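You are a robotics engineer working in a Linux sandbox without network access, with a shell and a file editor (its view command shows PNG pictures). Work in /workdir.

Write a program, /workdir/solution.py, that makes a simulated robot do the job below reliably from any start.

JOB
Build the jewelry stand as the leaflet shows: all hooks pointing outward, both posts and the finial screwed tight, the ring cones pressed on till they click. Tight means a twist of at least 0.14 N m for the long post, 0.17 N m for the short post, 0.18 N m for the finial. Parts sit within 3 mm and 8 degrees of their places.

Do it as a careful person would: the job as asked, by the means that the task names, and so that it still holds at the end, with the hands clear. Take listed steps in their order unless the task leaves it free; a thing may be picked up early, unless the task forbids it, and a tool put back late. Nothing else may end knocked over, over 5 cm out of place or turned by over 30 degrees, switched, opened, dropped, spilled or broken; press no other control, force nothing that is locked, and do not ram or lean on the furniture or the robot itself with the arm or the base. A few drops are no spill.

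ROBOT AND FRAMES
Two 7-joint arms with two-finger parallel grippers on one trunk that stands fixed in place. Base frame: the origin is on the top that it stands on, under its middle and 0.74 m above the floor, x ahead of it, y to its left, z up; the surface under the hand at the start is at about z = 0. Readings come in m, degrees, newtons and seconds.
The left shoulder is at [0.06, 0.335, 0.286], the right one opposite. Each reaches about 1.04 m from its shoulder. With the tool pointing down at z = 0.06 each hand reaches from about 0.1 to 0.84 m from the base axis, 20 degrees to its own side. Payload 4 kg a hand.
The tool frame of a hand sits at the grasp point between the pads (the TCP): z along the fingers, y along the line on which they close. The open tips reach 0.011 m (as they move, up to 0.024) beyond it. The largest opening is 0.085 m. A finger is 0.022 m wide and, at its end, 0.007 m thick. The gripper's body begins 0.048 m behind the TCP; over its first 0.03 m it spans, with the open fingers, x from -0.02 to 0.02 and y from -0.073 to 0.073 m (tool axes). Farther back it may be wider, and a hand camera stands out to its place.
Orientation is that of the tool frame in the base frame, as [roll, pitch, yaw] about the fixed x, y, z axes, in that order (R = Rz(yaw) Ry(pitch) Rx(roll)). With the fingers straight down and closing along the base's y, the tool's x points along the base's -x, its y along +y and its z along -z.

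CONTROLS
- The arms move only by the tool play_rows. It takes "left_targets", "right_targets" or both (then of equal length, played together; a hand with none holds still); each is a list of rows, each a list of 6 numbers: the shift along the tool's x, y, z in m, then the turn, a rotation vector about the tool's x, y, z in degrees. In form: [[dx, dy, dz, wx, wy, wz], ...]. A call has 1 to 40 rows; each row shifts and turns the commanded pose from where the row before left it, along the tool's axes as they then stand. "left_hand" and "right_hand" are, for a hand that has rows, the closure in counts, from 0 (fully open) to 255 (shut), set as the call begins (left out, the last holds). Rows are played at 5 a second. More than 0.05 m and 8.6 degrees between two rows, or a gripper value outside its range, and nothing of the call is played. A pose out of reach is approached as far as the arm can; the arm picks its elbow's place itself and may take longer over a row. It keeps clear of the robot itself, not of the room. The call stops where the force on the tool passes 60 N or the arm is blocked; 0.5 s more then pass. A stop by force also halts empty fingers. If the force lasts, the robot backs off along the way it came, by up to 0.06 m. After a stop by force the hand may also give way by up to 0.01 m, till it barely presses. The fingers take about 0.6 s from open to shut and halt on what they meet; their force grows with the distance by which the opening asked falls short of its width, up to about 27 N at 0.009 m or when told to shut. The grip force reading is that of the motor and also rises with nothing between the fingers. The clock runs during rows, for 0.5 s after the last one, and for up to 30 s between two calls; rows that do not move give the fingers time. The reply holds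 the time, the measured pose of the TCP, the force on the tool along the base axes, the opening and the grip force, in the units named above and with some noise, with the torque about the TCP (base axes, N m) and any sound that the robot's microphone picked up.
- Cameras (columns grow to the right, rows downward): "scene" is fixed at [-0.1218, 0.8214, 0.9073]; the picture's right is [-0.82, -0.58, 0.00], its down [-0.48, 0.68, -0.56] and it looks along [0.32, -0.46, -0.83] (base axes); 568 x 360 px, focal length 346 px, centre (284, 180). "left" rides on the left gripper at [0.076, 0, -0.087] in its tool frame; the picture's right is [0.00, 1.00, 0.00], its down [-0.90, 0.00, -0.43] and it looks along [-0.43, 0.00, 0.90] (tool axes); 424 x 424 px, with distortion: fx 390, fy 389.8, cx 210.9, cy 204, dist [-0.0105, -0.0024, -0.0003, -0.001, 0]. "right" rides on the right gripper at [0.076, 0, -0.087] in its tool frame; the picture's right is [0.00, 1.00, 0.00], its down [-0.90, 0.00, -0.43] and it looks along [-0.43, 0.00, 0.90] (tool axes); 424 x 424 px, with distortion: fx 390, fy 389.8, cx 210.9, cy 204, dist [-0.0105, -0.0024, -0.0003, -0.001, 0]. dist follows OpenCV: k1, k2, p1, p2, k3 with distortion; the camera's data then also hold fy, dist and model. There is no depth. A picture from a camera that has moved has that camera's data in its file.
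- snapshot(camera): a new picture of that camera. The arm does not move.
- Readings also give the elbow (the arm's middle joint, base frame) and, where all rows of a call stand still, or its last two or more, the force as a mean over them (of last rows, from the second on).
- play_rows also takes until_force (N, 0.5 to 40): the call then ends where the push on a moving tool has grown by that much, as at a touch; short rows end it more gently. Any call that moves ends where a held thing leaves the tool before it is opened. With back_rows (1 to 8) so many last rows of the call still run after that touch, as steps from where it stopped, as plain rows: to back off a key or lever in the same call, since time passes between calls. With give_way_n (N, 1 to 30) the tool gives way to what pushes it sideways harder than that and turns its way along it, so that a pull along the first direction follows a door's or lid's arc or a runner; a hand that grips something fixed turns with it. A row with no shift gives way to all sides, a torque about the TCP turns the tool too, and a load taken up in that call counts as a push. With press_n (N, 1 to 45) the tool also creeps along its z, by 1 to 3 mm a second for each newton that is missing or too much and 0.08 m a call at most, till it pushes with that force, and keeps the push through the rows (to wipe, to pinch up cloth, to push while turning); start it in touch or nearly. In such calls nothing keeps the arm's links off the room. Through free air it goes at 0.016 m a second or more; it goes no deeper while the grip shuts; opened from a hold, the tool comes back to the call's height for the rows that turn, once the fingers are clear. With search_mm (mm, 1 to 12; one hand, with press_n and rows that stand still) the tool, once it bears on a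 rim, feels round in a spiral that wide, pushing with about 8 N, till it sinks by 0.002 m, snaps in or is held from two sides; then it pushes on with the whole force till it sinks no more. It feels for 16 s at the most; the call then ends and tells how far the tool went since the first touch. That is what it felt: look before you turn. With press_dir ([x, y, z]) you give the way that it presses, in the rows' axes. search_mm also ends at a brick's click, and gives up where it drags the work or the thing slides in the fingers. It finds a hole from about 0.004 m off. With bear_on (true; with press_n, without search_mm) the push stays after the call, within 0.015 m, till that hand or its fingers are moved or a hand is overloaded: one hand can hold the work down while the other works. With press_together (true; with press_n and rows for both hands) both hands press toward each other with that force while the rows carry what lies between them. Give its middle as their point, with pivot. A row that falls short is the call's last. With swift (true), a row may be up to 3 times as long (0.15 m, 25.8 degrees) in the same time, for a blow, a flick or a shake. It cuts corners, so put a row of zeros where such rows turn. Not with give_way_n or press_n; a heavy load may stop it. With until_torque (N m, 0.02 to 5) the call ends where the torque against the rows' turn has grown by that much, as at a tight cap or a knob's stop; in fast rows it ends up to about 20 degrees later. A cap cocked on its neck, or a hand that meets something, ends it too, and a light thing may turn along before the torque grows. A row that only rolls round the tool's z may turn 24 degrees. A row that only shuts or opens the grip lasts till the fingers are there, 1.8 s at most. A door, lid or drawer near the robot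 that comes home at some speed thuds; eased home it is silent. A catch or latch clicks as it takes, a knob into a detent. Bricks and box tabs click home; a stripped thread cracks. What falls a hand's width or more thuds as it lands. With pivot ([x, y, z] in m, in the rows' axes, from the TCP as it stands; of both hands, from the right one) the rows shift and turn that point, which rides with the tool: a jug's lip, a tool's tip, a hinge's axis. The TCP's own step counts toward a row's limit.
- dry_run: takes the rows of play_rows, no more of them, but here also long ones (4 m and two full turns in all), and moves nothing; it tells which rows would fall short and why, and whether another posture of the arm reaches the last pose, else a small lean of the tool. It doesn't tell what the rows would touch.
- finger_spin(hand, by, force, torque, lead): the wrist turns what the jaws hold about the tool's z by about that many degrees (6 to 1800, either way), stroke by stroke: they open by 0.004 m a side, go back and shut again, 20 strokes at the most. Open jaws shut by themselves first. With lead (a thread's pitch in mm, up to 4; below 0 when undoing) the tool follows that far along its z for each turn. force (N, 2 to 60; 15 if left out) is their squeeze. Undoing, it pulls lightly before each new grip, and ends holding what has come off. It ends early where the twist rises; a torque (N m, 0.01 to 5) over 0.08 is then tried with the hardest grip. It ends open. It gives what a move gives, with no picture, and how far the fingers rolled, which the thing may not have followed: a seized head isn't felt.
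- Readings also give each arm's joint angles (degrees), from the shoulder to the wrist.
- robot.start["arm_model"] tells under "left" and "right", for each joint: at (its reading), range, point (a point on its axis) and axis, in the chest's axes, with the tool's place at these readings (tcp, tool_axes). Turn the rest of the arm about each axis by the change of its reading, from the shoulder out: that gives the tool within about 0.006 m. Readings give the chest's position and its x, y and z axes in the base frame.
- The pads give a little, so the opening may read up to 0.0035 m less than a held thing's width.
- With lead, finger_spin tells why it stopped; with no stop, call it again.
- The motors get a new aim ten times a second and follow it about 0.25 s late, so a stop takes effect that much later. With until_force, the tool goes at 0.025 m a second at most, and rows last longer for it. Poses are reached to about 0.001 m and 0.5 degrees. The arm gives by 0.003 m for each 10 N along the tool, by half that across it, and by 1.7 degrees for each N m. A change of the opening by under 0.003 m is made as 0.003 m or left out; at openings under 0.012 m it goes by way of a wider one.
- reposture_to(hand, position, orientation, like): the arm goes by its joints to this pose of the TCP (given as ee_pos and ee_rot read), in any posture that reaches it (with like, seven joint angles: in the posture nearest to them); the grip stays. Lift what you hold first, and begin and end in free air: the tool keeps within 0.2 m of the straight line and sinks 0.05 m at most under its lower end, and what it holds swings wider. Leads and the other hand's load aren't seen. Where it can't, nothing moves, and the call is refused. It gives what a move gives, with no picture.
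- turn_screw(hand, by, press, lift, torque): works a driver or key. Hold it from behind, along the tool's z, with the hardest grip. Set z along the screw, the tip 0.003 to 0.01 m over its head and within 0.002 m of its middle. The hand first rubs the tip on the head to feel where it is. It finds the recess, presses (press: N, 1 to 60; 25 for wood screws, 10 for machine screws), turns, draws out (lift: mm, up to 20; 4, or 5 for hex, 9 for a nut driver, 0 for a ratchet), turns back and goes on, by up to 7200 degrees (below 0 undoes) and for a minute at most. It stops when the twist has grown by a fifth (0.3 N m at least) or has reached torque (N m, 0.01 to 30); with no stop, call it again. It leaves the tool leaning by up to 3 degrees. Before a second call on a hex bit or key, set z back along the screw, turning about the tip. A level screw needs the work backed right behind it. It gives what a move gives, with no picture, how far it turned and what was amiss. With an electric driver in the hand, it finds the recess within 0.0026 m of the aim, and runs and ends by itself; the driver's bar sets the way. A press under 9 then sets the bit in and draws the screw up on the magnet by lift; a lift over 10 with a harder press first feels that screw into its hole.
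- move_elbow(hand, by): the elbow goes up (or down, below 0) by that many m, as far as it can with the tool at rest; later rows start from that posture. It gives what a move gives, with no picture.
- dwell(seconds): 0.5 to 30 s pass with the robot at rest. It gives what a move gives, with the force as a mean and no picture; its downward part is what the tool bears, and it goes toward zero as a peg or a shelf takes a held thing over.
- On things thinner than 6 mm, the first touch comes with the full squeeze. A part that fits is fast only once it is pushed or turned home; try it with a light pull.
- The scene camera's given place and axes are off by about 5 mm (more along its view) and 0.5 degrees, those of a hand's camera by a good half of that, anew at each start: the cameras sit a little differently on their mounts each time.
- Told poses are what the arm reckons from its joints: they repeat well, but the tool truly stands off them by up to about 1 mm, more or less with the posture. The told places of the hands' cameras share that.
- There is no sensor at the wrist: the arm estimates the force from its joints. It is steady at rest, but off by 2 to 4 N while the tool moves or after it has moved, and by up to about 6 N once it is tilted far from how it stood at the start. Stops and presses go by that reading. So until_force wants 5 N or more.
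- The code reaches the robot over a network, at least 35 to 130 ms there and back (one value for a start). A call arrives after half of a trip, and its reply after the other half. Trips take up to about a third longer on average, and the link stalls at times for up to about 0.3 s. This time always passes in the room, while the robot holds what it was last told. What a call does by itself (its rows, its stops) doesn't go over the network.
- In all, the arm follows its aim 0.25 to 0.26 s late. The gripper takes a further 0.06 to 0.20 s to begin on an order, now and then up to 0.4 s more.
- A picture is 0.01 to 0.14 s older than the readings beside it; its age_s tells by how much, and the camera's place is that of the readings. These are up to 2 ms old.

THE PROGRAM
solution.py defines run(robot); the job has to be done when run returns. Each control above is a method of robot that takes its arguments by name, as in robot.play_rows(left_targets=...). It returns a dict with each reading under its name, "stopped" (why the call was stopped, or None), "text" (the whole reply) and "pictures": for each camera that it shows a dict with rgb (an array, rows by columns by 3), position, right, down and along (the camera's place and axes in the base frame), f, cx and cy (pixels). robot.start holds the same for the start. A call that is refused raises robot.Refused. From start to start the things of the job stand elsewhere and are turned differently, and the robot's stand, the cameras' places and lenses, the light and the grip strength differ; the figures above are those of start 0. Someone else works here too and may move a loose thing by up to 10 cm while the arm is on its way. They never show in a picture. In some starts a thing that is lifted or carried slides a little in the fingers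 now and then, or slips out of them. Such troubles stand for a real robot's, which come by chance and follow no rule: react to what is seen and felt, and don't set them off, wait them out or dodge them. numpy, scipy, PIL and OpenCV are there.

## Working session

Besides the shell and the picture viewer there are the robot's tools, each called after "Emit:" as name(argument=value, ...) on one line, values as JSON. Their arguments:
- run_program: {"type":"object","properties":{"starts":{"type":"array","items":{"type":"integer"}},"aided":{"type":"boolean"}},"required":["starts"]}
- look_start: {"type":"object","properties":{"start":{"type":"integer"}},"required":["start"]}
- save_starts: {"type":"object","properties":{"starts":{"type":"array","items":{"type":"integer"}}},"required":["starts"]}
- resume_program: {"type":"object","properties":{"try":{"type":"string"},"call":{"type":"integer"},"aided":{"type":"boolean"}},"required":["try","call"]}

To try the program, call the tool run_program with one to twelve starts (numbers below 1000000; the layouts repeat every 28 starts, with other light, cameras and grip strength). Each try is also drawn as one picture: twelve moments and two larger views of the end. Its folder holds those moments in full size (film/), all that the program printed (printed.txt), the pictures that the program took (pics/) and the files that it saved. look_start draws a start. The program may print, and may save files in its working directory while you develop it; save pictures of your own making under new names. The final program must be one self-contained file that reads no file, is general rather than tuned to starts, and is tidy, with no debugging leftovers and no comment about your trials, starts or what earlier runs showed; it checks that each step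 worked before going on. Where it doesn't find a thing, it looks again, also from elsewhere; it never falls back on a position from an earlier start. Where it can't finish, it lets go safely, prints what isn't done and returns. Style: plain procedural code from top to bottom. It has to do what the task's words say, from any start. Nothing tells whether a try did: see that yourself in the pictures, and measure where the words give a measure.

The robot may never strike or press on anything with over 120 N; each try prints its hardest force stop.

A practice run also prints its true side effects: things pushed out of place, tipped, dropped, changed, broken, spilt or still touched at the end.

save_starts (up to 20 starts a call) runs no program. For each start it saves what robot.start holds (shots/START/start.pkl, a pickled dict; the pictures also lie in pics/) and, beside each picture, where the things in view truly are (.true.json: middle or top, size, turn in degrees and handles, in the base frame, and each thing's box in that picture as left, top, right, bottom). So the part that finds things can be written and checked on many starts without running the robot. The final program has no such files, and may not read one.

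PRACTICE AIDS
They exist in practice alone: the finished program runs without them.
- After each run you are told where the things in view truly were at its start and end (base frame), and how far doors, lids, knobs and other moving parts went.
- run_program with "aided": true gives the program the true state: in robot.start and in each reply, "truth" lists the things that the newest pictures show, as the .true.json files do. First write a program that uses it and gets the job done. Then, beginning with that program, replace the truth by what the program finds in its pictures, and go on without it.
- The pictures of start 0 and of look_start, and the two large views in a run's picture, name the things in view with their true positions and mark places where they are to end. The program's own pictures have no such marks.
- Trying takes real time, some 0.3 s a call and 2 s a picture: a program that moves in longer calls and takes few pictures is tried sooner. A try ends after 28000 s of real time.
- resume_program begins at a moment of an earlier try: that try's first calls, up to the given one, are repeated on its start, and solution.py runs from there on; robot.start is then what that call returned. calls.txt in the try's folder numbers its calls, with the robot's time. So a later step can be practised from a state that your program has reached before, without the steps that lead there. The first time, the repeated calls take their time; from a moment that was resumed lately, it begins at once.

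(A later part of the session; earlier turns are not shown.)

View /workdir/tmp/m.png

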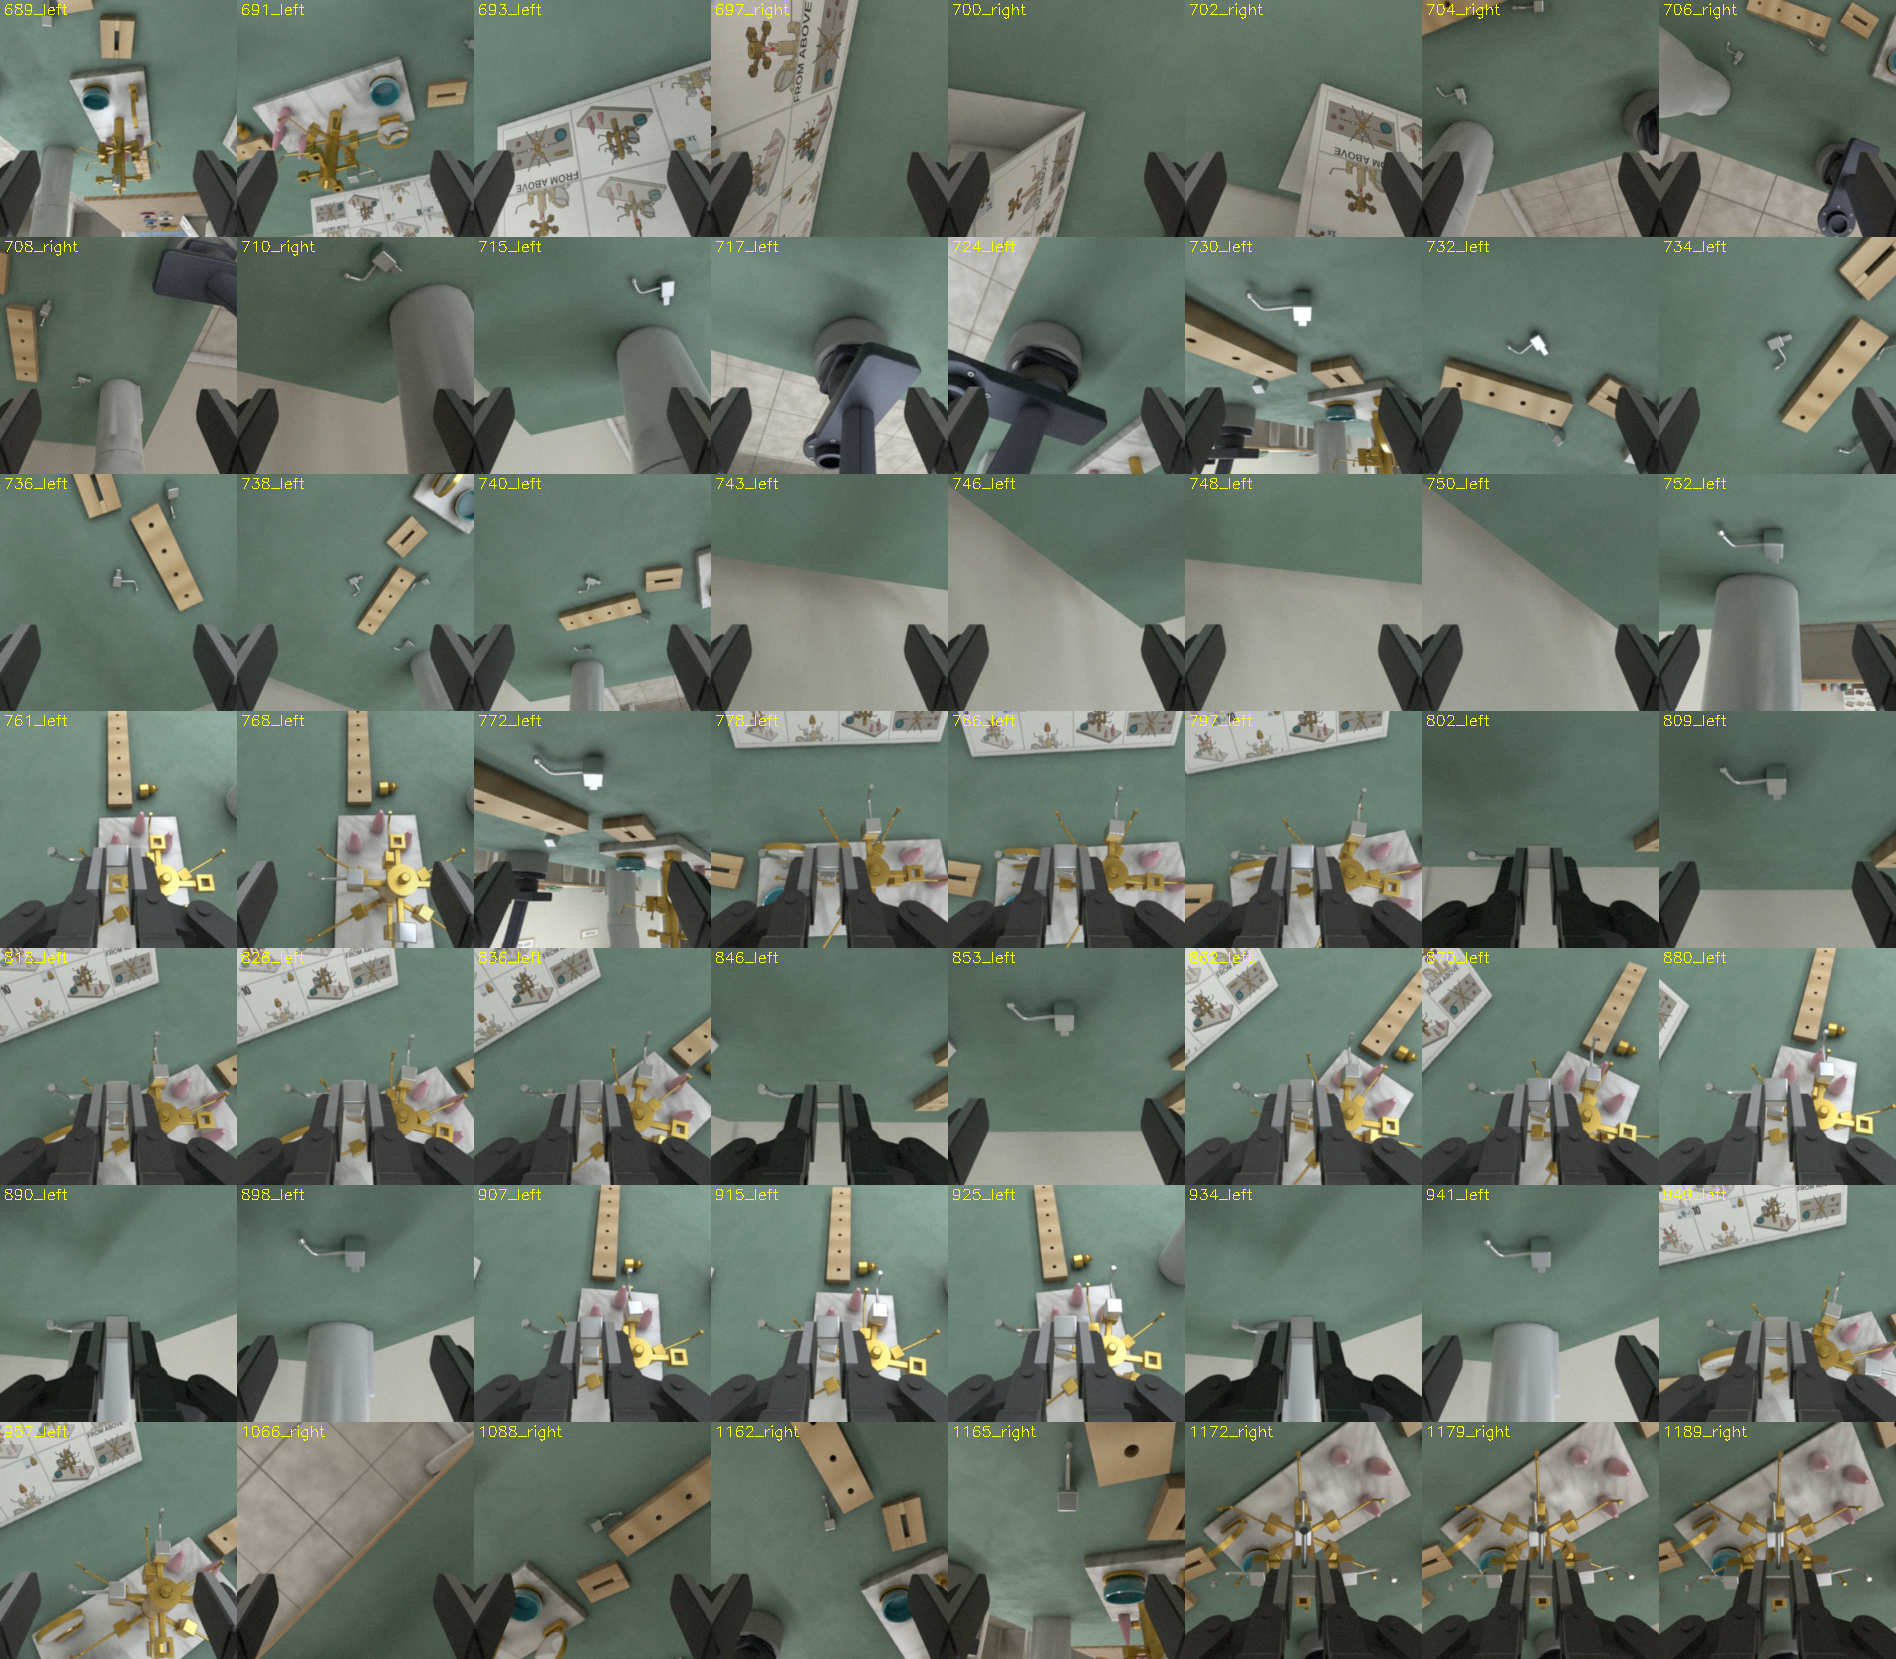

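```bash
cd /workdir && cat src/j_building.py
```

```text
# ---------------------------------------------------------------- building the stand

STEPS = ["mirror", "dish", "cone", "long post", "six-way hub", "long hook", "short post", "four-way hub", "short hook", "finial"]
SEATS = {
    "mirror": [shift(SLOT[0] / 1000, SLOT[1] / 1000, SLAB_TOP) @ turn("z", yaw) for yaw in (0, 180)],
    "dish": [shift(RING[0] / 1000, RING[1] / 1000, SLAB_TOP)],
    "cone": [shift(x / 1000, y / 1000, SLAB_TOP) for x, y in PEGS],
    "long post": [shift(z=SLAB_TOP)],
    "six-way hub": [shift(z=0.088) @ turn("z", yaw) for yaw in range(0, 360, 60)],
    "long hook": [turn("z", yaw) @ shift(0.04, 0, 0.101) for yaw in range(0, 360, 60)],
    "short post": [shift(z=0.114)],
    "four-way hub": [shift(z=0.154) @ turn("z", yaw) for yaw in range(0, 360, 90)],
    "short hook": [turn("z", yaw) @ shift(0.04, 0, 0.167) for yaw in range(0, 360, 90)],
    "finial": [shift(z=0.18)],
}
ENTRY = {"mirror": 0.014, "dish": 0.006, "cone": 0.007, "long post": 0.012, "short post": 0.012, "finial": 0.012,
         "six-way hub": 0.038, "four-way hub": 0.038, "long hook": 0.0115, "short hook": 0.0115}
SCREWED = ("long post", "short post", "finial")
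STANDS_PROUD = {"long post": 0.005, "short post": 0.005, "finial": 0.0075, "cone": 0.0015}
PITCH, STROKE, TIGHT = 1.25, 100, 0.26
CLAMPED = {"short post": "six-way hub", "finial": "four-way hub"}
DRAG = {"six-way hub": 0.5, "four-way hub": 5.5}
CARRIER = {"long hook": "six-way hub", "short hook": "four-way hub"}


def open_seats(kind):
    """The poses that are still to be filled by a part of this kind; those of hooks go with their hub."""
    seats = [state["slab"]["pose"] @ seat for seat in SEATS[kind]]
    if kind in CARRIER:
        hub = fitted(CARRIER[kind])[0]
        seats = [hub["pose"] @ inverse(SEATS[hub["kind"]][0]) @ seat for seat in SEATS[kind]]
    return [seat for seat in seats if all(gap(seat, thing["pose"])[0] > 0.015 for thing in fitted(kind))]


def nearest_seat(kind, pose):
    options = [option for seat in open_seats(kind) for option in alike(kind, seat, 2)]
    return min(options, key=lambda option: np.dot(gap(option, pose), [1000, 1]))


def insert(held, seat, attempt):
    """Lowers the held part into its seat, feeling for it if need be; tells whether it went in.

    A hook is tried a little to either side instead, because rubbing on its socket would turn the hub."""
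    hand, kind, entry = held["hand"], held["kind"], ENTRY[held["kind"]]
    stop = STANDS_PROUD.get(kind, 0)
    sidesteps = [(0, 1.2, -1.2), (0.6, -0.6, 2.2, -2.2), (0,)][attempt] if kind in CARRIER else (0,)

    def height():
        note("at", (tool_pose(hand) @ held["grip"])[:3, 3] - seat[:3, 3])
        return (tool_pose(hand) @ held["grip"])[2, 3] - seat[2, 3] - stop

    move(hand, raised(seat @ inverse(held["grip"]), entry + 0.014), step=0.012)
    for sidestep in sidesteps:
        tool = seat @ shift(y=sidestep / 1000) @ inverse(held["grip"])
        if not move(hand, raised(tool, entry + 0.004), step=0.003, until_force=8 if sidestep == sidesteps[0] else 30)["stopped"]:
            move(hand, *[raised(tool, entry - depth / 1000) for depth in range(-2, 4)], raised(tool, stop - 0.003), step=0.002, until_force=7)
        if height() < entry - stop - 0.002:
            break
    else:
        if len(sidesteps) > 1:
            return False
    slid = np.clip(height() + stop - entry - 0.0005, 0, 0.005) * (kind in SCREWED)
    entry, stop = entry + slid, stop + slid
    for _ in range(2):
        if height() < 0.0025:
            break
        play(hand, [STILL] * 10, press_n=8, press_dir=(-tool[2, :3]).tolist(), search_mm=3 + 2 * attempt)
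        if height() > entry - stop - 0.002:
            break
    aside = np.linalg.norm((tool_pose(hand) @ held["grip"] - seat)[:2, 3])
    return height() < 0.0025 and (aside < 0.006 or "snap" in state["heard"])


def screw_tight(part):
    """Turns a part down its thread till it bears, then tightens it; gives the twist that was reached.

    The strokes are short, as long ones swing the elbow round and pull the tool off the part's axis."""
    hand, tool = part["hand"], tool_pose(part["hand"])
    state["held"], rolled, reached, torque = None, 0, 0, TIGHT
    for stroke in [STROKE / 2] + [STROKE] * 30:
        reply = call("finger_spin", hand=hand, by=stroke, torque=0.1, lead=PITCH)
        rolled += reply.get("fingers rolled", 0)
        if "twist" in str(reply["stopped"]):
            if "twist" in str(call("finger_spin", hand=hand, by=60, torque=torque)["stopped"]):
                return torque
            reached, torque = 0.1, max(torque - 0.02, 0.21)
        move(hand, raised(tool, -PITCH / 1000 * rolled / 360) @ turn("z", -STROKE / 2))
        note("joints", joints_of(hand))
    return reached


def press_on(hand, spot, force, step=0.0015):
    """Presses straight down on a spot with shut fingers."""
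    if opening(hand) > 0.002:
        set_jaws(hand, 0)
    tool = tool_pose(hand)
    lean = -tool[2, :3]
    corner = 0.0053 * lean + [0.00575 * np.clip(lean[0] / 0.3, -1, 1), 0, tip_reach(0) - 0.0053]
    touch = shift(*(spot - apply(tool, corner))) @ tool
    move(hand, raised(touch, 0.003), step=0.004)
    move(hand, raised(touch, -0.02), step=step, until_force=force)
    note("pressed", tool_pose(hand)[:3, 3] - touch[:3, 3])
    move(hand, raised(touch, 0.02), step=0.008)


def press_cone(cone):
    """Presses on a cone's tip, harder each time, till it clicks; tells whether it did."""
    for force, step in ((22, 0.0015), (36, 0.0015), (40, 0.003)):
        if "snap" not in state["heard"]:
            press_on(cone["hand"], apply(cone["pose"], [0, 0, SHAPE["cone"][0][:, 2].max()]), force, step)
    if "snap" not in state["heard"]: note("NO SNAP")
    return "snap" in state["heard"]


def seen_in_seat(part, views):
    """The pose that some views show for a fitted part: its seat, or stuck above it; None if it is not there."""
    seat, sights = part["pose"], [sight_of(view, part) for view in views]
    match = fit(sights, seat, (0.5, 0.5, 0.7, 2, 2, 3), None, (5, 3, 2))[1]
    guesses = [seat @ shift(z=height) for height in (0.003, 0.006, 0.009, 0.012)]
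    guesses += [seat @ turn("x", tilt) @ shift(z=height) for tilt in (15, -15, 30, -30) for height in (0.005, 0.009) if part["kind"] in HOOKS]
    guesses += [seat @ turn("y", tilt) @ shift(z=0.006) for tilt in (8, -8, 16, -16) if part["kind"] == "mirror"]
    stuck, better, _ = best_fit(sights, guesses, (1, 1, 2, 4, 4, 4), None, (8, 5, 3, 2))
    note("sits", part["kind"], match, "stuck", better, stuck[:3, 3] - seat[:3, 3], gap(stuck, seat)[1])
    if better > max(0.55, match + 0.15) and stuck[2, 3] > seat[2, 3] + 0.002:
        return stuck
    return seat if match > 0.45 else None


def follow_stand(view, near):
    """Tracks the stand in a view or, if that fails, finds it from farther off."""
    try:
        track_stand(view, near)
    except Trouble:
        find_stand_again()


def make_sure(part, place):
    """Checks that a part has stayed in its seat, in doubt from two sides, the mirror by its face. A hook that stands proud is pressed down."""
    hand, kind = part["hand"], part["kind"]
    for _ in range(3):
        open_jaws(hand)
        views = [look(hand)]
        follow_stand(views[0], part["pose"][:3, 3])
        if kind == "mirror":
            views = [look_at(middle_of(part), 0.27, along=part["pose"][:3, 1])]
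        elif seen_in_seat(part, views) is part["pose"]:
            return
        else:
            views.append(look_at(middle_of(part), 0.27))
        follow_stand(views[-1], part["pose"][:3, 3])
        pose = seen_in_seat(part, views)
        if pose is None:
            forget(part)
            raise Trouble(f"the {kind} did not stay in its seat")
        if pose is part["pose"] or kind in (*SCREWED, "cone"):
            return
        if kind not in CARRIER or gap(pose, part["pose"])[1] > 12:
            break
        approach(place)
        press_on(hand, apply(pose, [0, 0, 0.018]), 8)
        rise(hand, 0.03)
    part.update(pose=pose, fitted=False, trust=CERTAIN)
    raise Trouble(f"the {kind} is stuck above its seat")


def settle_mirror(seat):
    """Stands the held mirror on the slab between loose jaws and grips it anew, so that it is upright in the hand."""
    held = state["held"]
    hand, pose = held["hand"], shift(*state["slab"]["pose"][:3, :3] @ [0.06, -0.012, 0]) @ seat
    tool = pose @ held["grasp"]["tool"]
    if held["width"] > 0.01 or clearance(tool, OPEN_HAND, obstacles()) < 0.005:
        return
    move(hand, raised(tool, HOVER), step=0.012)
    move(hand, raised(tool, -0.01), step=0.0015, until_force=5)
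    set_jaws(hand, 0.014)
    move(hand, tool, step=0.003)
    set_jaws(hand, 0)
    view = look(hand)
    guesses = [pose @ shift(x=offset / 1000) for offset in range(-24, 25, 3)]
    pose = best_fit([(view, "sharp", SHAPE["mirror"], view["free"])], guesses, (3, 0.3, 0.1, 0.2, 0.05, 0.2), pose)[0]
    note("SETTLED", (inverse(guesses[8]) @ pose)[:3, 3], gap(guesses[8], pose))
    held.update(grip=inverse(view["tool"]) @ pose, width=opening(hand))
    move(hand, raised(tool, 0.04), raised(seat @ inverse(held["grip"]), 0.04), step=0.012)


def fit_part(place):
    """Puts the held part into its seat and makes it fast. One that has slid in the fingers is first gripped anew."""
    held = state["held"]
    hand, kind = held["hand"], held["kind"]
    approach(place)
    state["heard"] = ""
    for attempt in range(3):
        view = look(hand)
        track_stand(view, place["pose"][:3, 3])
        as_gripped, seat = measure_grip(view), nearest_seat(kind, place["pose"])
        if kind == "mirror" and (attempt or not as_gripped):
            settle_mirror(seat)
        elif not as_gripped and held.get("regrips", 0) < 2:
            held.update(grasp=held["grasp"] | {"fits": False}, regrips=held.get("regrips", 0) + 1)
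            raise Trouble(f"the {kind} sits badly in the fingers")
        checkpoint("seat")
        if insert(held, seat, attempt):
            break
        move(hand, raised(tool_pose(hand), 0.02), raised(seat @ inverse(held["grip"]), HOVER), step=0.01)
    else:
        held.update(grasp=held["grasp"] | {"fits": kind == "mirror"}, regrips=0)
        raise Trouble(f"the {kind} does not go into its seat")
    held.update(pose=seat, fitted=True)
    if kind in SCREWED:
        held["twist"] = screw_tight(held)
        note("TWIST", held["twist"])
    let_go(held, 0.072 if kind == "cone" else HOVER)
    if kind == "cone":
        held["clicked"] = press_cone(held)
    make_sure(held, place)
    if held.get("twist") == 0:
        held["fitted"] = False
        raise Trouble(f"the {kind} does not catch its thread")


def turn_hub(hub, angle):
    """Grips a fitted hub from above and turns it, with its hooks, about the post. It is watched, as it may slip in the jaws."""
    goal = hub["pose"] @ turn("z", angle)
    steps = plan(hub, [goal])
    if not steps:
        raise Trouble(f"the {hub['kind']} cannot be reached")
    note("TURN", angle)
    grip(hub, steps[0])
    hand, axis = hub["hand"], hub["pose"][:3, 3]
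    for _ in range(4):
        track_hub(look(hand))
        tool, angle = tool_pose(hand), wrap(heading(goal[:3, 0]) - heading(hub["pose"][:3, 0]))
        if abs(angle) < 0.8:
            break
        move(hand, *[about(axis, part) @ tool for part in np.linspace(0, angle, int(abs(angle) / 5) + 2)[1:]])
        move_things(tier(hub), about(axis, heading((tool_pose(hand) @ inverse(tool))[:3, 0])))
    let_go(hub)
    open_jaws(hand)
    track_stand(look(hand), axis)


def misalignment(hub):
    return wrap(heading(state["slab"]["pose"][:3, 0]) - heading(hub["pose"][:3, 0]), PERIOD[hub["kind"]])


def check_fitted(parts, spot):
    """Makes sure that some fitted parts are all still there; one that several views do not show is struck off."""
    for _ in range(5):
        view = look_at(spot, 0.3)
        follow_stand(view, spot)
        parts = [part for part in parts if seen_in_seat(part, [view]) is None]
        if not parts:
            return
    for part in parts:
        forget(part)
    raise Trouble(f"a {parts[0]['kind']} has left its seat")


def straighten_mirror(mirror):
    """The mirror has play in its slot. If it has come to lean, the jaws close on it once to set it upright."""
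    view = look_at(middle_of(mirror), 0.3, along=mirror["pose"][:3, 0])
    follow_stand(view, mirror["pose"][:3, 3])
    seat = mirror["pose"]
    pose, match, _ = best_fit([sight_of(view, mirror)], [seat @ turn("x", lean) for lean in (0, 4, -4)], (0.5, 0.5, 0.5, 4, 0.5, 0.5), seat)
    note("LEAN", match, gap(pose, seat))
    if steps := match > 0.5 and gap(pose, seat)[1] > 2.5 and mirror.get("nudges", 0) < 4 and plan(mirror, [seat]):
        upright, grasp = inverse(pose) @ seat, steps[0]["grasp"]
        mirror.update(pose=pose, nudges=mirror.get("nudges", 0) + 1)
        try:
            grip(mirror, steps[0] | {"grasp": grasp | {"tool": upright @ grasp["tool"], "gape": 2 * GAPE}})
        finally:
            mirror["pose"] = mirror["pose"] @ upright
        let_go(mirror)
        raise Trouble("the mirror leaned in its slot")


def align_hub(hub):
    """Turns a hub into line with the slab, allowing for the screw on top to drag it along a little."""
    check_fitted(tier(hub)[1:], apply(hub["pose"], [0, 0, 0.02]))
    hub["turns"], angle = hub.get("turns", 0) + 1, misalignment(hub) + DRAG[hub["kind"]]
    hub["aligned"] = abs(angle) < 0.6 + 0.6 * hub["turns"]
    note("ALIGN", angle)
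    if not hub["aligned"]:
        turn_hub(hub, angle)


def deliver(kind):
    """Carries the held part to its seat or to where it is gripped anew."""
    held = state["held"]
    steps = held["kind"] == kind and plan(held, open_seats(kind))
    if steps and len(steps) == 2:
        return fit_part(steps[1])
    steps = steps or plan(held)
    if not steps:
        state["failed"].clear()
        held["grip"] = inverse(held["grasp"]["tool"])
        raise Trouble(f"there is nowhere to put the {held['kind']}")
    put_down(steps[1])


def helpful_turn(hub, planner):
    """An angle by which to turn a hub so that a plan can be made, or None."""
    parts, period = tier(hub), PERIOD[hub["kind"]]
    for angle in sorted(misalignment(hub) + np.arange(-180, 180, period / 2), key=abs)[1:]:
        change = about(hub["pose"][:3, 3], angle)
        move_things(parts, change)
        steps = planner()
        move_things(parts, inverse(change))
        if steps and plan(hub, [change @ hub["pose"]]):
            return angle
    return None


def pick_cost(thing, things, least=SQUEEZE):
    """How hard it would be to pick up a part if only some given things were about."""
    actual, state["things"] = state["things"], things
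    steps = plan(thing, least=least)
    state["things"] = actual
    return steps[0]["cost"] + steps[0]["grasp"]["cost"] if steps else np.inf


def cramped_part():
    """A loose part that the growing stand would box in before its turn has come; or None."""
    slab = state["slab"]["pose"]
    for thing in loose(*STEPS[1:]):
        if thing.setdefault("rescues left", 3) and np.linalg.norm(middle_of(thing) - slab[:3, 3]) < 0.25:
            kinds = STEPS[:STEPS.index(thing["kind"]) + (COUNT[thing["kind"]] > 1)]
            stand = [{"kind": kind, "pose": slab @ seat, "fitted": True} for kind in kinds for seat in SEATS[kind][:COUNT[kind]]]
            later = pick_cost(thing, fitted() + stand, LEAST_ROOM)
            if later > 150 and later >= pick_cost(thing, fitted()) + 100:
                return thing
            thing["rescues left"] = 0
    return None


def neighbour_in_way(thing):
    """A loose part that hampers the grip on another, with the pick that removes it; or None."""
    alone, skin = pick_cost(thing, fitted()), cKDTree(apply(thing["pose"], SKIN[thing["kind"]]))
    near = 0.08 if alone + 100 < pick_cost(thing, state["things"]) else 0.03 * np.isinf(alone)
    distances = [(skin.query(apply(other["pose"], SKIN[other["kind"]]))[0].min(), other) for other in loose() if other is not thing]
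    for distance, other in sorted(distances, key=lambda entry: entry[0]):
        if steps := distance < near and other.get("shifts", 0) < 4 and plan(other):
            note("NEIGHBOUR", other["kind"])
            other["shifts"] = other.get("shifts", 0) + 1
            return other, steps[0]
    return None


def rescue(thing, due):
    """Takes a cramped part away from the stand. One that cannot be gripped is pushed away, unless its kind is due anyway."""
    if neighbour := not plan(thing) and neighbour_in_way(thing):
        return take(*neighbour)
    thing["rescues left"] -= 1
    if steps := thing["rescues left"] and plan(thing, least=SQUEEZE):
        note("RESCUE", thing["kind"], middle_of(thing), steps[0]["cost"])
        return take(thing, steps[0])
    thing["rescues left"] = 0
    if push := thing["kind"] != due and thing["match"] > 0.7 and plan_shove(thing):
        note("SHOVE early", thing["kind"], push[2][3][:3, 2:].ravel(), push[2][-1][:3, 3])
        shove(thing, *push)
    return None


def make_way(thing):
    """For a part that cannot be fitted as things stand: turns its hub, looks at it again, or else gets it out into the open."""
    hub = thing["kind"] in HOOKS and fitted(CARRIER[thing["kind"]])[0]
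    angle = hub and plan(thing) and helpful_turn(hub, lambda: plan(thing, open_seats(thing["kind"])))
    if angle:
        return turn_hub(hub, angle)
    thing["snags"] = thing.get("snags", 0) + 1
    if thing["snags"] % 2:
        state["failed"] = [(hand, tool) for hand, tool in state["failed"] if thing["snags"] % 6 < 5 and gap(tool, thing["pose"])[0] < 0.05]
        view, thing["trust"] = look_at(middle_of(thing), 0.3), thing["trust"] * (thing["trust"] == CERTAIN)
        update_things(view)
        if not thing["trust"]:
            forget(thing)
        return None
    if neighbour := neighbour_in_way(thing):
        return take(*neighbour)
    steps, push = plan(thing, least=SQUEEZE), thing["match"] > 0.62 and plan_shove(thing)
    if steps and not (push and thing["snags"] > 4):
        note("SQUEEZE", thing["kind"], steps[0]["cost"])
        return take(thing, steps[0])
    angle = hub and not steps and gap(hub["pose"], thing["pose"])[0] < 0.17 and helpful_turn(hub, lambda: plan(thing, least=SQUEEZE))
    if angle:
        return turn_hub(hub, angle)
    if push:
        note("SHOVE", thing["kind"], push[2][3][:3, 2:].ravel(), push[2][-1][:3, 3])
        return shove(thing, *push)
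    return search_for(thing["kind"])


def fetch(kind):
    """Picks up the part of this kind that is easiest to fit."""
    options = []
    for thing in sorted(loose(kind), key=lambda other: (other is not state["last"], -other["trust"])):
        steps = plan(thing, open_seats(kind))
        if steps:
            options.append((sum(step["cost"] + REGRIP_COST / 2 for step in steps) + 1000 * (1 - thing["match"]), thing, steps))
            if thing is state["last"]:
                break
    if options:
        _, thing, steps = min(options, key=lambda option: option[0])
        note("PLAN", kind, [(s["hand"][0], [i for i, g in enumerate(GRASPS[kind]) if g is s["grasp"]], s["skew"], round(s["cost"]), s["pose"][:2, 3].round(2).tolist()) for s in steps])
        return take(thing, steps[0])
    make_way(min(loose(kind), key=lambda thing: (thing.get("snags", 0), -thing["match"])))
    raise Trouble(f"there was no way to fit a {kind}")


def examine_oddities(kind, oddities, most):
    """While a part is missing, takes a close look at those odd things that might be it."""
    spots = [(match, spot) for match, odd_kind, spot in oddities if odd_kind == kind]
    for _ in range(most):
        taken = cKDTree([middle_of(thing) for thing in state["things"]] + state["examined"][-6:])
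        spots = [(match, spot) for match, spot in spots if taken.query(spot)[0] > 0.03]
        if spots and missing(kind):
            state["examined"].append(max(spots, key=lambda entry: entry[0])[1])
            examine(kind, state["examined"][-1])


def follow_hint(kind):
    """Looks for a part that has gone missing near where it was last known."""
    spot, oddities = state["hints"][kind].pop(0), []
    for distance in (0.38, 0.5, 0.45):
        if missing(kind):
            view = look_at(spot, distance)
            update_things(view)
            oddities += view["oddities"]
    examine_oddities(kind, oddities, 2)


def search_for(kind):
    """Looks all over the table for a part, then into the corners that those pictures have left out."""
    state["sweeps"] += 1
    views, oddities = views_of(sweep_table([], state["sweeps"] % 3)), []
    cells = WITHIN_REACH[inside(WITHIN_REACH, state["edges"]) > 0.03]
    for looks_left in range(10, -1, -1):
        for view in views:
            update_things(view)
            oddities += view["oddities"]
            cells = cells[~well_shown(view, cells) | (pick_pixels(view["pale"], project(view, cells)) > 0)]
        if not (missing(kind) and len(cells) and looks_left):
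            break
        spot = cells[np.argmax(cKDTree(cells).query_ball_point(cells, 0.1, return_length=True))]
        views, cells = [], cells[np.linalg.norm(cells - spot, axis=1) > 0.12]
        with suppress(Trouble):
            views.append(look_at(spot, 0.4))
    examine_oddities(kind, oddities, 4)
    raise Trouble(f"a {kind} was missing")


def find_stand_again():
    """Finds the slab after it has been shifted."""
    slab = state["slab"]["pose"]
    view = look_at(slab[:3, 3], 0.5)
    free = usable_pixels(view, []) & ~cv2.dilate(tidy(view["brass"] + view["pink"] + view["teal"] > 0.5, 1), disc(2))
    poses = [thing["pose"] @ turn("z", yaw) for thing in search(view, "marble", free) for yaw in (0, 180)]
    pose = min(poses, key=lambda option: np.dot(gap(option, slab), [1000, 1]), default=None)
    if pose is None or gap(pose, slab)[0] > 0.15:
        raise Trouble("the slab is not where it was")
    note("SLAB", pose[:3, 3] - slab[:3, 3], gap(pose, slab))
    guesses = [level(pose @ shift(x=step / 1000) @ inverse(slab), slab[:3, 3]) for step in (0, 20, -20, 40, -40)]
    fits = [fit_brass(view, fitted(), guess, pose[:3, 3], (5, 5, 0.3, 0.1, 0.1, 2), placed(SHAPE["slab"], slab)) for guess in guesses]
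    move_things(fitted(), level(max(fits, key=lambda option: option[1])[0], slab[:3, 3]))
    state["stand lost"] = False
    track_stand(view, pose[:3, 3])


def is_ambiguous(thing):
    """Whether a part is a hook that seems to stand on its peg or its head; one picture hardly tells those poses apart."""
    return thing["kind"] in HOOKS and abs(thing["pose"][2, 2]) > 0.7 and thing["trust"] < CERTAIN and not thing.get("examined")


def advance(kind):
    """Does the next thing that is needed to fit a part of this kind."""
    hubs = [hub for hub in fitted(CLAMPED.get(kind)) if not hub.get("aligned")]
    lost = [other for other in STEPS if missing(other) and state["hints"][other]]
    if state["stand lost"]:
        find_stand_again()
    elif state["held"]:
        deliver(kind)
    elif lost:
        follow_hint(lost[0])
    elif cramped := cramped_part():
        rescue(cramped, kind)
    elif hubs:
        align_hub(hubs[0])
    elif hook := next(filter(is_ambiguous, loose(kind)), None):
        hook["examined"] = True
        examine(kind, middle_of(hook))
    elif loose(kind):
        fetch(kind)
    else:
        search_for(kind)
```

```bash
cd /workdir && cat src/k_run.py src/i_handling.py
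```

```text
# ---------------------------------------------------------------- the whole job

def unfinished():
    return [kind for kind in STEPS if len(fitted(kind)) < COUNT[kind]]


def inspect_stand():
    """Makes sure that no part has been knocked out of its seat since it was fitted."""
    straighten_mirror(fitted("mirror")[0])
    for kinds in (["mirror", "dish"], ["cone"], ["long hook"], ["short hook"]):
        check_fitted(fitted(*kinds), np.mean([middle_of(part) for part in fitted(*kinds)], 0))


def build():
    """Works through the leaflet's steps in their order, and gives up at one that takes too many tries."""
    tries = dict.fromkeys(STEPS, 0)
    while state["knocks"] < 3:
        kind = (unfinished() or STEPS[-1:])[0]
        tries[kind] += 1
        if tries[kind] > 50 + 15 * COUNT[kind]:
            raise Trouble(f"no way was found to fit the {kind}")
        checkpoint(kind)
        try:
            if not unfinished():
                return inspect_stand()
            advance(kind)
        except Trouble as trouble:
            note("TROUBLE", trouble)
            tries[kind] += 3
    raise Trouble("the arms keep meeting something that was not seen")


def leave():
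    """Sets down what is still held and takes both hands away from the stand."""
    for attempt in range(6):
        try:
            if state["held"] and attempt < 3:
                deliver(None)
            elif state["held"]:
                put_down_here()
            for hand in HANDS:
                park(hand)
            return
        except Trouble as trouble:
            print(f"While leaving: {trouble}.")


def run(robot):
    try:
        survey(begin(robot))
        build()
    except Trouble as trouble:
        print(f"Stopped: {trouble}.")
    leave()
    faults = [f"{COUNT[kind] - len(fitted(kind))} x {kind} not fitted" for kind in unfinished()]
    faults += [f"{part['kind']} not tight" for part in fitted(*SCREWED) if part.get("twist", 0) < 0.2]
    faults += ["a cone did not click" for cone in fitted("cone") if not cone.get("clicked")]
    print("Not done: " + ", ".join(faults) + "." if faults else "The stand is built.")


# ---------------------------------------------------------------- measuring from close by

def sight_of(view, thing):
    """A sight of one part, without the edges that it shares with the stand's parts of the same colour."""
    colour = COLOUR[thing["kind"]]
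    others = silhouette(view, solids_of([other for other in fitted() if other is not thing and (colour == "metal" or COLOUR[other["kind"]] == colour)]))
    own = cv2.dilate(silhouette(view, solids_of([thing])), disc(1))
    return view, colour if colour == "pink" else "sharp", SHAPE[thing["kind"]], view["free"] & (own | ~cv2.dilate(others, disc(3)))


def measure_grip(view):
    """Finds out how the held part sits between the fingers, and tells whether that is still as it was gripped."""
    held = state["held"]
    frame, sights = view["tool"] @ shift(z=tip_reach(view["width"]) - 0.007), [(view, "sharp", SHAPE[held["kind"]], view["free"])]
    if "hub" in held["kind"]:
        turned = best_fit(sights, [held["pose"] @ turn("z", angle) for angle in range(-24, 25, 4)], (0.3, 0.3, 0.3, 0.2, 0.2, 3), held["pose"])[0]
        held["pose"] = held["pose"] @ turn("z", heading((inverse(held["pose"]) @ turned)[:3, 0]))
    local, give = inverse(frame) @ held["pose"], 0.3 if held["kind"] == "mirror" else 1

    def slide(pose):
        return gap(inverse(frame) @ pose @ inverse(local), np.eye(4))

    def merit(result):
        return result[1] - min(0.25, np.dot(slide(result[0]), [50, 0.012]))

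    fits = [fit(sights, held["pose"], (0.4, 0.2, 0.4, 0.3, give, 0.3), frame, (4, 3, 2)),
            fit(sights, held["pose"], (0.6, 0.3, 0.6, give, 2 * give, give), frame, (8, 6, 4, 3, 2))]
    if max(fits, key=merit)[1] < 0.75:
        steps = np.linspace(-0.008, 0.008, 5)
        guesses = [frame @ shift(x, 0, z) @ turn("y", angle * give) @ local for x in steps for z in steps for angle in (0, 15, -15)]
        guesses += [raised(held["pose"], -sag) for sag in (0.012, 0.016, 0.02, 0.024)]
        slid = [fit(sights, guess, (1.5, 0.3, 1.5, give, 4 * give, give), frame, (7, 4, 3, 2)) for guess in guesses]
        fits += [result for result in slid if result[1] > 0.62]
    pose, match, _ = max(fits, key=merit)
    note("grip", held["kind"], match, (inverse(frame) @ pose @ inverse(local))[:3, 3], slide(pose)[1])
    if match < 0.5 or abs(view["width"] - held["width"]) > 0.0025:
        note("DOUBTFUL")
        return False
    distance, angle = slide(pose)
    held["pose"], held["grip"] = pose, inverse(view["tool"]) @ pose
    return distance < 0.0025 and angle < 6


def move_things(things, change):
    for thing in things:
        thing["pose"] = change @ thing["pose"]


def level(change, near):
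    """The level part of a change of pose, as it acts near a point."""
    return shift(*apply(change, near)[:2]) @ turn("z", heading(change[:3, 0])) @ shift(*-near[:2])


def tier(hub):
    """A fitted hub and the hooks on it."""
    return [hub] + fitted("long hook" if hub["kind"] == "six-way hub" else "short hook")


def fit_brass(view, things, change, near, play, *marble):
    """The change of pose that brings some of the stand's parts onto their edges in a view."""
    covers = [thing for thing in fitted("dish", "cone", "short hook") + [state["held"]] if thing]
    free = view["free"] & ~cv2.dilate(silhouette(view, solids_of(covers)), disc(4))
    solids = solids_of([thing for thing in things if thing["kind"] not in ("dish", "cone", "short hook")])
    rest = solids_of([thing for thing in fitted() if not any(thing is other for other in things)])
    mask = cv2.dilate(silhouette(view, placed(solids, change)), disc(1))
    sights = [(view, "brass", solids, free & (mask | ~cv2.dilate(silhouette(view, rest), disc(3))))]
    sights += [(view, "marble", outline, free & ~cv2.dilate(mask, disc(4))) for outline in marble]
    return fit(sights, change, play, shift(*near), (14, 9, 5, 3, 2))


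def about(point, degrees):
    return shift(*point) @ turn("z", degrees) @ shift(*-point)


def track_hub(view, guesses=range(-24, 25, 4)):
    """Finds out how far the top hub has turned on its post, and where that stands."""
    for hub in fitted("four-way hub") or fitted("six-way hub"):
        axis, sights = hub["pose"][:3, 3], [(view, "sharp", solids_of(tier(hub)), usable_pixels(view, []))]
        change, match, shown = best_fit(sights, [about(axis, angle) for angle in guesses], (0.5, 0.5, 0.2, 0.1, 0.1, 3), shift(*axis))
        note("hub", match, shown, apply(change, axis) - axis, heading(change[:3, 0]))
        if match > 0.45 and shown > 0.25:
            move_things(tier(hub), about(axis, heading(change[:3, 0])))
            move_things(fitted(), shift(*(apply(change, axis) - axis)[:2]))


def track_stand(view, near):
    """Brings the stand's pose, and the turn of its top hub, up to date with a view that shows a spot on it."""
    track_hub(view)
    change, match, _ = fit_brass(view, fitted(), np.eye(4), near, (3, 3, 0.3, 0.1, 0.1, 1), placed(SHAPE["slab"], state["slab"]["pose"]))
    note("stand", match, apply(change, near) - near, heading(change[:3, 0]))
    if match < 0.35:
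        state["stand lost"] = True
        raise Trouble("the stand does not look as expected")
    move_things(fitted(), level(change, near))
    track_hub(view, (0,))


# ---------------------------------------------------------------- taking and putting down

def avoid(step):
    state["failed"].append((step["hand"], step["pose"] @ step["grasp"]["tool"]))


def approach(step):
    """Takes the arm to the posture above a pick or a place; one that it cannot get to is not planned again."""
    try:
        use(step["hand"])
        travel(step["hand"], step["joints"])
    except Blocked:
        avoid(step)
        raise


def rise(hand, height=HOVER):
    tool = tool_pose(hand)
    move(hand, raised(tool, 0.016), raised(tool, height), step=0.012)


def back_out(pick, **options):
    tool = tool_pose(pick["hand"])
    return move(pick["hand"], backed(tool, pick["grasp"], 0.016), backed(tool, pick["grasp"]), step=0.012, **options)


def spot_part(thing, view):
    """Makes sure that a part is where it was thought to be, and measures its pose."""
    kind = thing["kind"]
    if thing["fitted"]:
        return track_stand(view, thing["pose"][:3, 3])
    update_things(view)
    if thing["kind"] != kind or not any(other is thing for other in loose()):
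        raise Trouble(f"the {kind} is not where it was")
    thing["pose"], match, shown = fit_loose(kind, thing["pose"], (4, 4, 0.3, 0.2, 0.2, 6), (view, usable_pixels(view, fitted())))
    note("spot", kind, match, shown, thing["pose"][:3, 3])
    if match < (0.45 if thing["trust"] == CERTAIN else 0.62) or shown < 0.4:
        forget(thing)
        examine(kind, middle_of(thing))
        raise Trouble(f"the {kind} does not look as expected")


def close_on(hand, width):
    """Shuts the jaws on a part. The tips advance as they close, so they stop short if a wide part gets away."""
    if width > 0.04:
        set_jaws(hand, width - 0.008)
    if opening(hand) > width - 0.005:
        set_jaws(hand, 0)


def grip(thing, pick):
    """Looks at a part from close by and closes the jaws on it. After two tries in vain, each further one is made from another side."""
    hand, grasp, kind = pick["hand"], pick["grasp"], thing["kind"]
    approach(pick)
    open_jaws(hand)
    state["doubts"] += 1
    if state["doubts"] > 2:
        avoid(pick)
    spot_part(thing, look(hand))
    poses = [pose @ turn("z", yaw) for pose in alike(kind, skewed(thing, pick["skew"]), 1) for yaw in range(0, 360, PERIOD[kind])]
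    pose = min(poses, key=lambda option: gap(option, pick["pose"])[1])
    distance, angle = gap(pose, pick["pose"])
    if distance > 0.012 or angle > 12:
        raise Trouble(f"the {kind} lies otherwise than expected")
    tool, width = pose @ grasp["tool"], grasp["width"] + grasp["gape"] + SKEW_GAPE * bool(pick["skew"])
    if clearance(tool, hand_shape(width), with_other_arm(obstacles(without=thing), hand)) < pick["least"] - 0.0015:
        avoid(pick)
        raise Trouble(f"there is no room to grip the {kind}")
    if grasp["lengthwise"]:
        set_jaws(hand, width)
    move(hand, backed(tool, grasp, 0.05), backed(tool, grasp, 0.03), width=width, step=0.007)
    if not move(hand, tool, step=0.004, until_force=10)["stopped"] and gap(tool, tool_pose(hand))[0] < 0.003:
        close_on(hand, grasp["width"])
    note("gripped", opening(hand), grasp["width"], apply(inverse(tool), tool_pose(hand)[:3, 3]))
    if not -0.005 < opening(hand) - grasp["width"] < 0.002:
        set_jaws(hand, width)
        back_out(pick)
        avoid(pick)
        thing["trust"] = 0.3
        raise Trouble(f"the {kind} was not gripped well")
    state["doubts"] = 0
    offset = apply(inverse(tool_pose(hand)), tool[:3, 3]) * [1, 0, 1]
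    thing.update(hand=hand, grasp=grasp, grip=shift(*offset) @ inverse(grasp["tool"]), width=opening(hand))


def take(thing, pick):
    """Grips a part and lifts it, unless it is fast to something."""
    grip(thing, pick)
    state["held"], state["last"], thing["fitted"], tool = thing, thing, False, tool_pose(pick["hand"])
    if back_out(pick, until_force=14)["stopped"]:
        move(pick["hand"], tool, step=0.003)
        let_go(thing)
        avoid(pick)
        raise Trouble(f"the {thing['kind']} does not come free")


def let_go(thing, height=HOVER):
    """Opens the jaws a little and lifts the hand clear of a part."""
    state["held"], thing["trust"] = None, 0.3
    if opening(thing["hand"]) < thing["width"] + 0.004:
        set_jaws(thing["hand"], thing["width"] + thing["grasp"]["gape"])
    rise(thing["hand"], height)


def put_down(place):
    """Sets the held part on the table. A hook does not roll, so its pose is then well known."""
    held = state["held"]
    approach(place)
    as_gripped = measure_grip(look(held["hand"]))
    tool = place["pose"] @ inverse(held["grip"])
    stopped = move(held["hand"], raised(tool, 0.04), raised(tool, 0.004), step=0.005, until_force=8)["stopped"]
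    if not stopped:
        move(held["hand"], raised(tool, -0.0005), step=0.001, until_force=6)
    held["pose"] = place["pose"]
    let_go(held)
    if as_gripped and not stopped and held["kind"] in HOOKS:
        held["trust"] = CERTAIN


def put_down_here():
    """Lowers the held part till it touches what is under it, and lets it go."""
    held = state["held"]
    tool = tool_pose(held["hand"])
    move(held["hand"], raised(tool, -tool[2, 3]), step=0.003, until_force=7)
    held["pose"] = tool_pose(held["hand"]) @ held["grip"]
    let_go(held)


def room_at(spots, points):
    return (np.linalg.norm(spots[:, None, :2] - points[:, :2], axis=2) - points[:, 3]).min(1)


def strokes(thing, aside):
    """Where the finger tips could start and end, so far aside of a part's middle, to push it to a roomier place; the best first."""
    skin, points, found = apply(thing["pose"], SKIN[thing["kind"]]), obstacles(without=thing), []
    for floor in (0, SLAB_TOP + 0.002)[:1 + (skin[:, 2].max() > SLAB_TOP + 0.012)]:
        in_way = points[np.abs(points[:, 2] - floor - 0.02) < 0.02]
        needed = min(0.015, room_at(middle_of(thing)[None], in_way)[0] - 0.002)
        for bearing in range(0, 360, 20):
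            frame = shift(*middle_of(thing)[:2], floor) @ turn("z", bearing)
            local = apply(inverse(frame), skin)
            lane = local[(np.abs(local[:, 1] - aside) < 0.014) & (local[:, 2] > 0.005), 0]
            for length in (0.05, 0.09) if len(lane) else ():
                path = apply(frame, np.linspace(0.012, length, 8)[:, None] * [1, 0, 0])
                from_post = np.linalg.norm([middle_of(thing)[:2], path[-1, :2]] - state["slab"]["pose"][:2, 3], axis=1)
                if room_at(path, in_way).min() > needed and inside(path, state["edges"]).min() > 0.08 and from_post[1] > min(from_post[0], 0.13):
                    merit = min(0.08, room_at(path[-1:], points[points[:, 2] < 0.15])[0]) - 0.1 * length
                    found.append((merit, apply(frame, [[lane.min() - 0.018, aside, 0], [length - 0.015, aside, 0]])))
    return [ends for _, ends in sorted(found, key=lambda stroke: -stroke[0])]


def plan_shove(thing):
    """A hand, its posture at the outset and the poses by which its shut fingers get behind a part and push it; or None."""
    shape, own = hand_shape(0), balls(apply(thing["pose"], SKIN[thing["kind"]]), 0.002)
    points = {hand: with_other_arm(obstacles(without=thing), hand) for hand in HANDS}
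    tips = [turn("z", yaw) @ turn("y", 180 - lean) @ turn("z", roll) @ shift(z=-tip_reach(0))
            for lean in (0, 25, 45, 62, 75) for yaw in range(0, 360, 30) for roll in range(0, 360, 90 if lean else 360)]
    tips = [raised(tool, 0.0025 - apply(tool, np.vstack(pads(0)))[:, 2].min()) for tool in tips]
    for start, end in [stroke for aside in (0, 0.009, -0.009) for stroke in strokes(thing, aside)[:24]]:
        for tool in tips:
            path = [shift(*start) @ tool @ shift(z=-back) for back in (0.08, 0.04, 0.02, 0)] + [shift(*spot) @ tool for spot in np.linspace(start, end, 5)[1:]]
            for hand in HANDS:
                for series in solve_arm(hand, np.array(path), 10).transpose(1, 0, 2):
                    if (np.abs(np.diff(series, axis=0)).max() < 25 and all(clearance(pose, shape, own) > 0 for pose in path[:4])
                            and all(posture_clearance(hand, joints, shape, points[hand]) > 0.0015 for joints in series[::-1])):
                        return hand, series[0], path
    return None


def shove(thing, hand, joints, path):
    use(hand)
    set_jaws(hand, 0)
    travel(hand, joints)
    if not move(hand, path[3], step=0.005, until_force=7)["stopped"]:
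        move(hand, path[-1], step=0.005, until_force=6)
    move(hand, path[3], path[0], step=0.012)
    thing["pose"] = path[-1] @ inverse(path[3]) @ thing["pose"]
    forget(thing)
```

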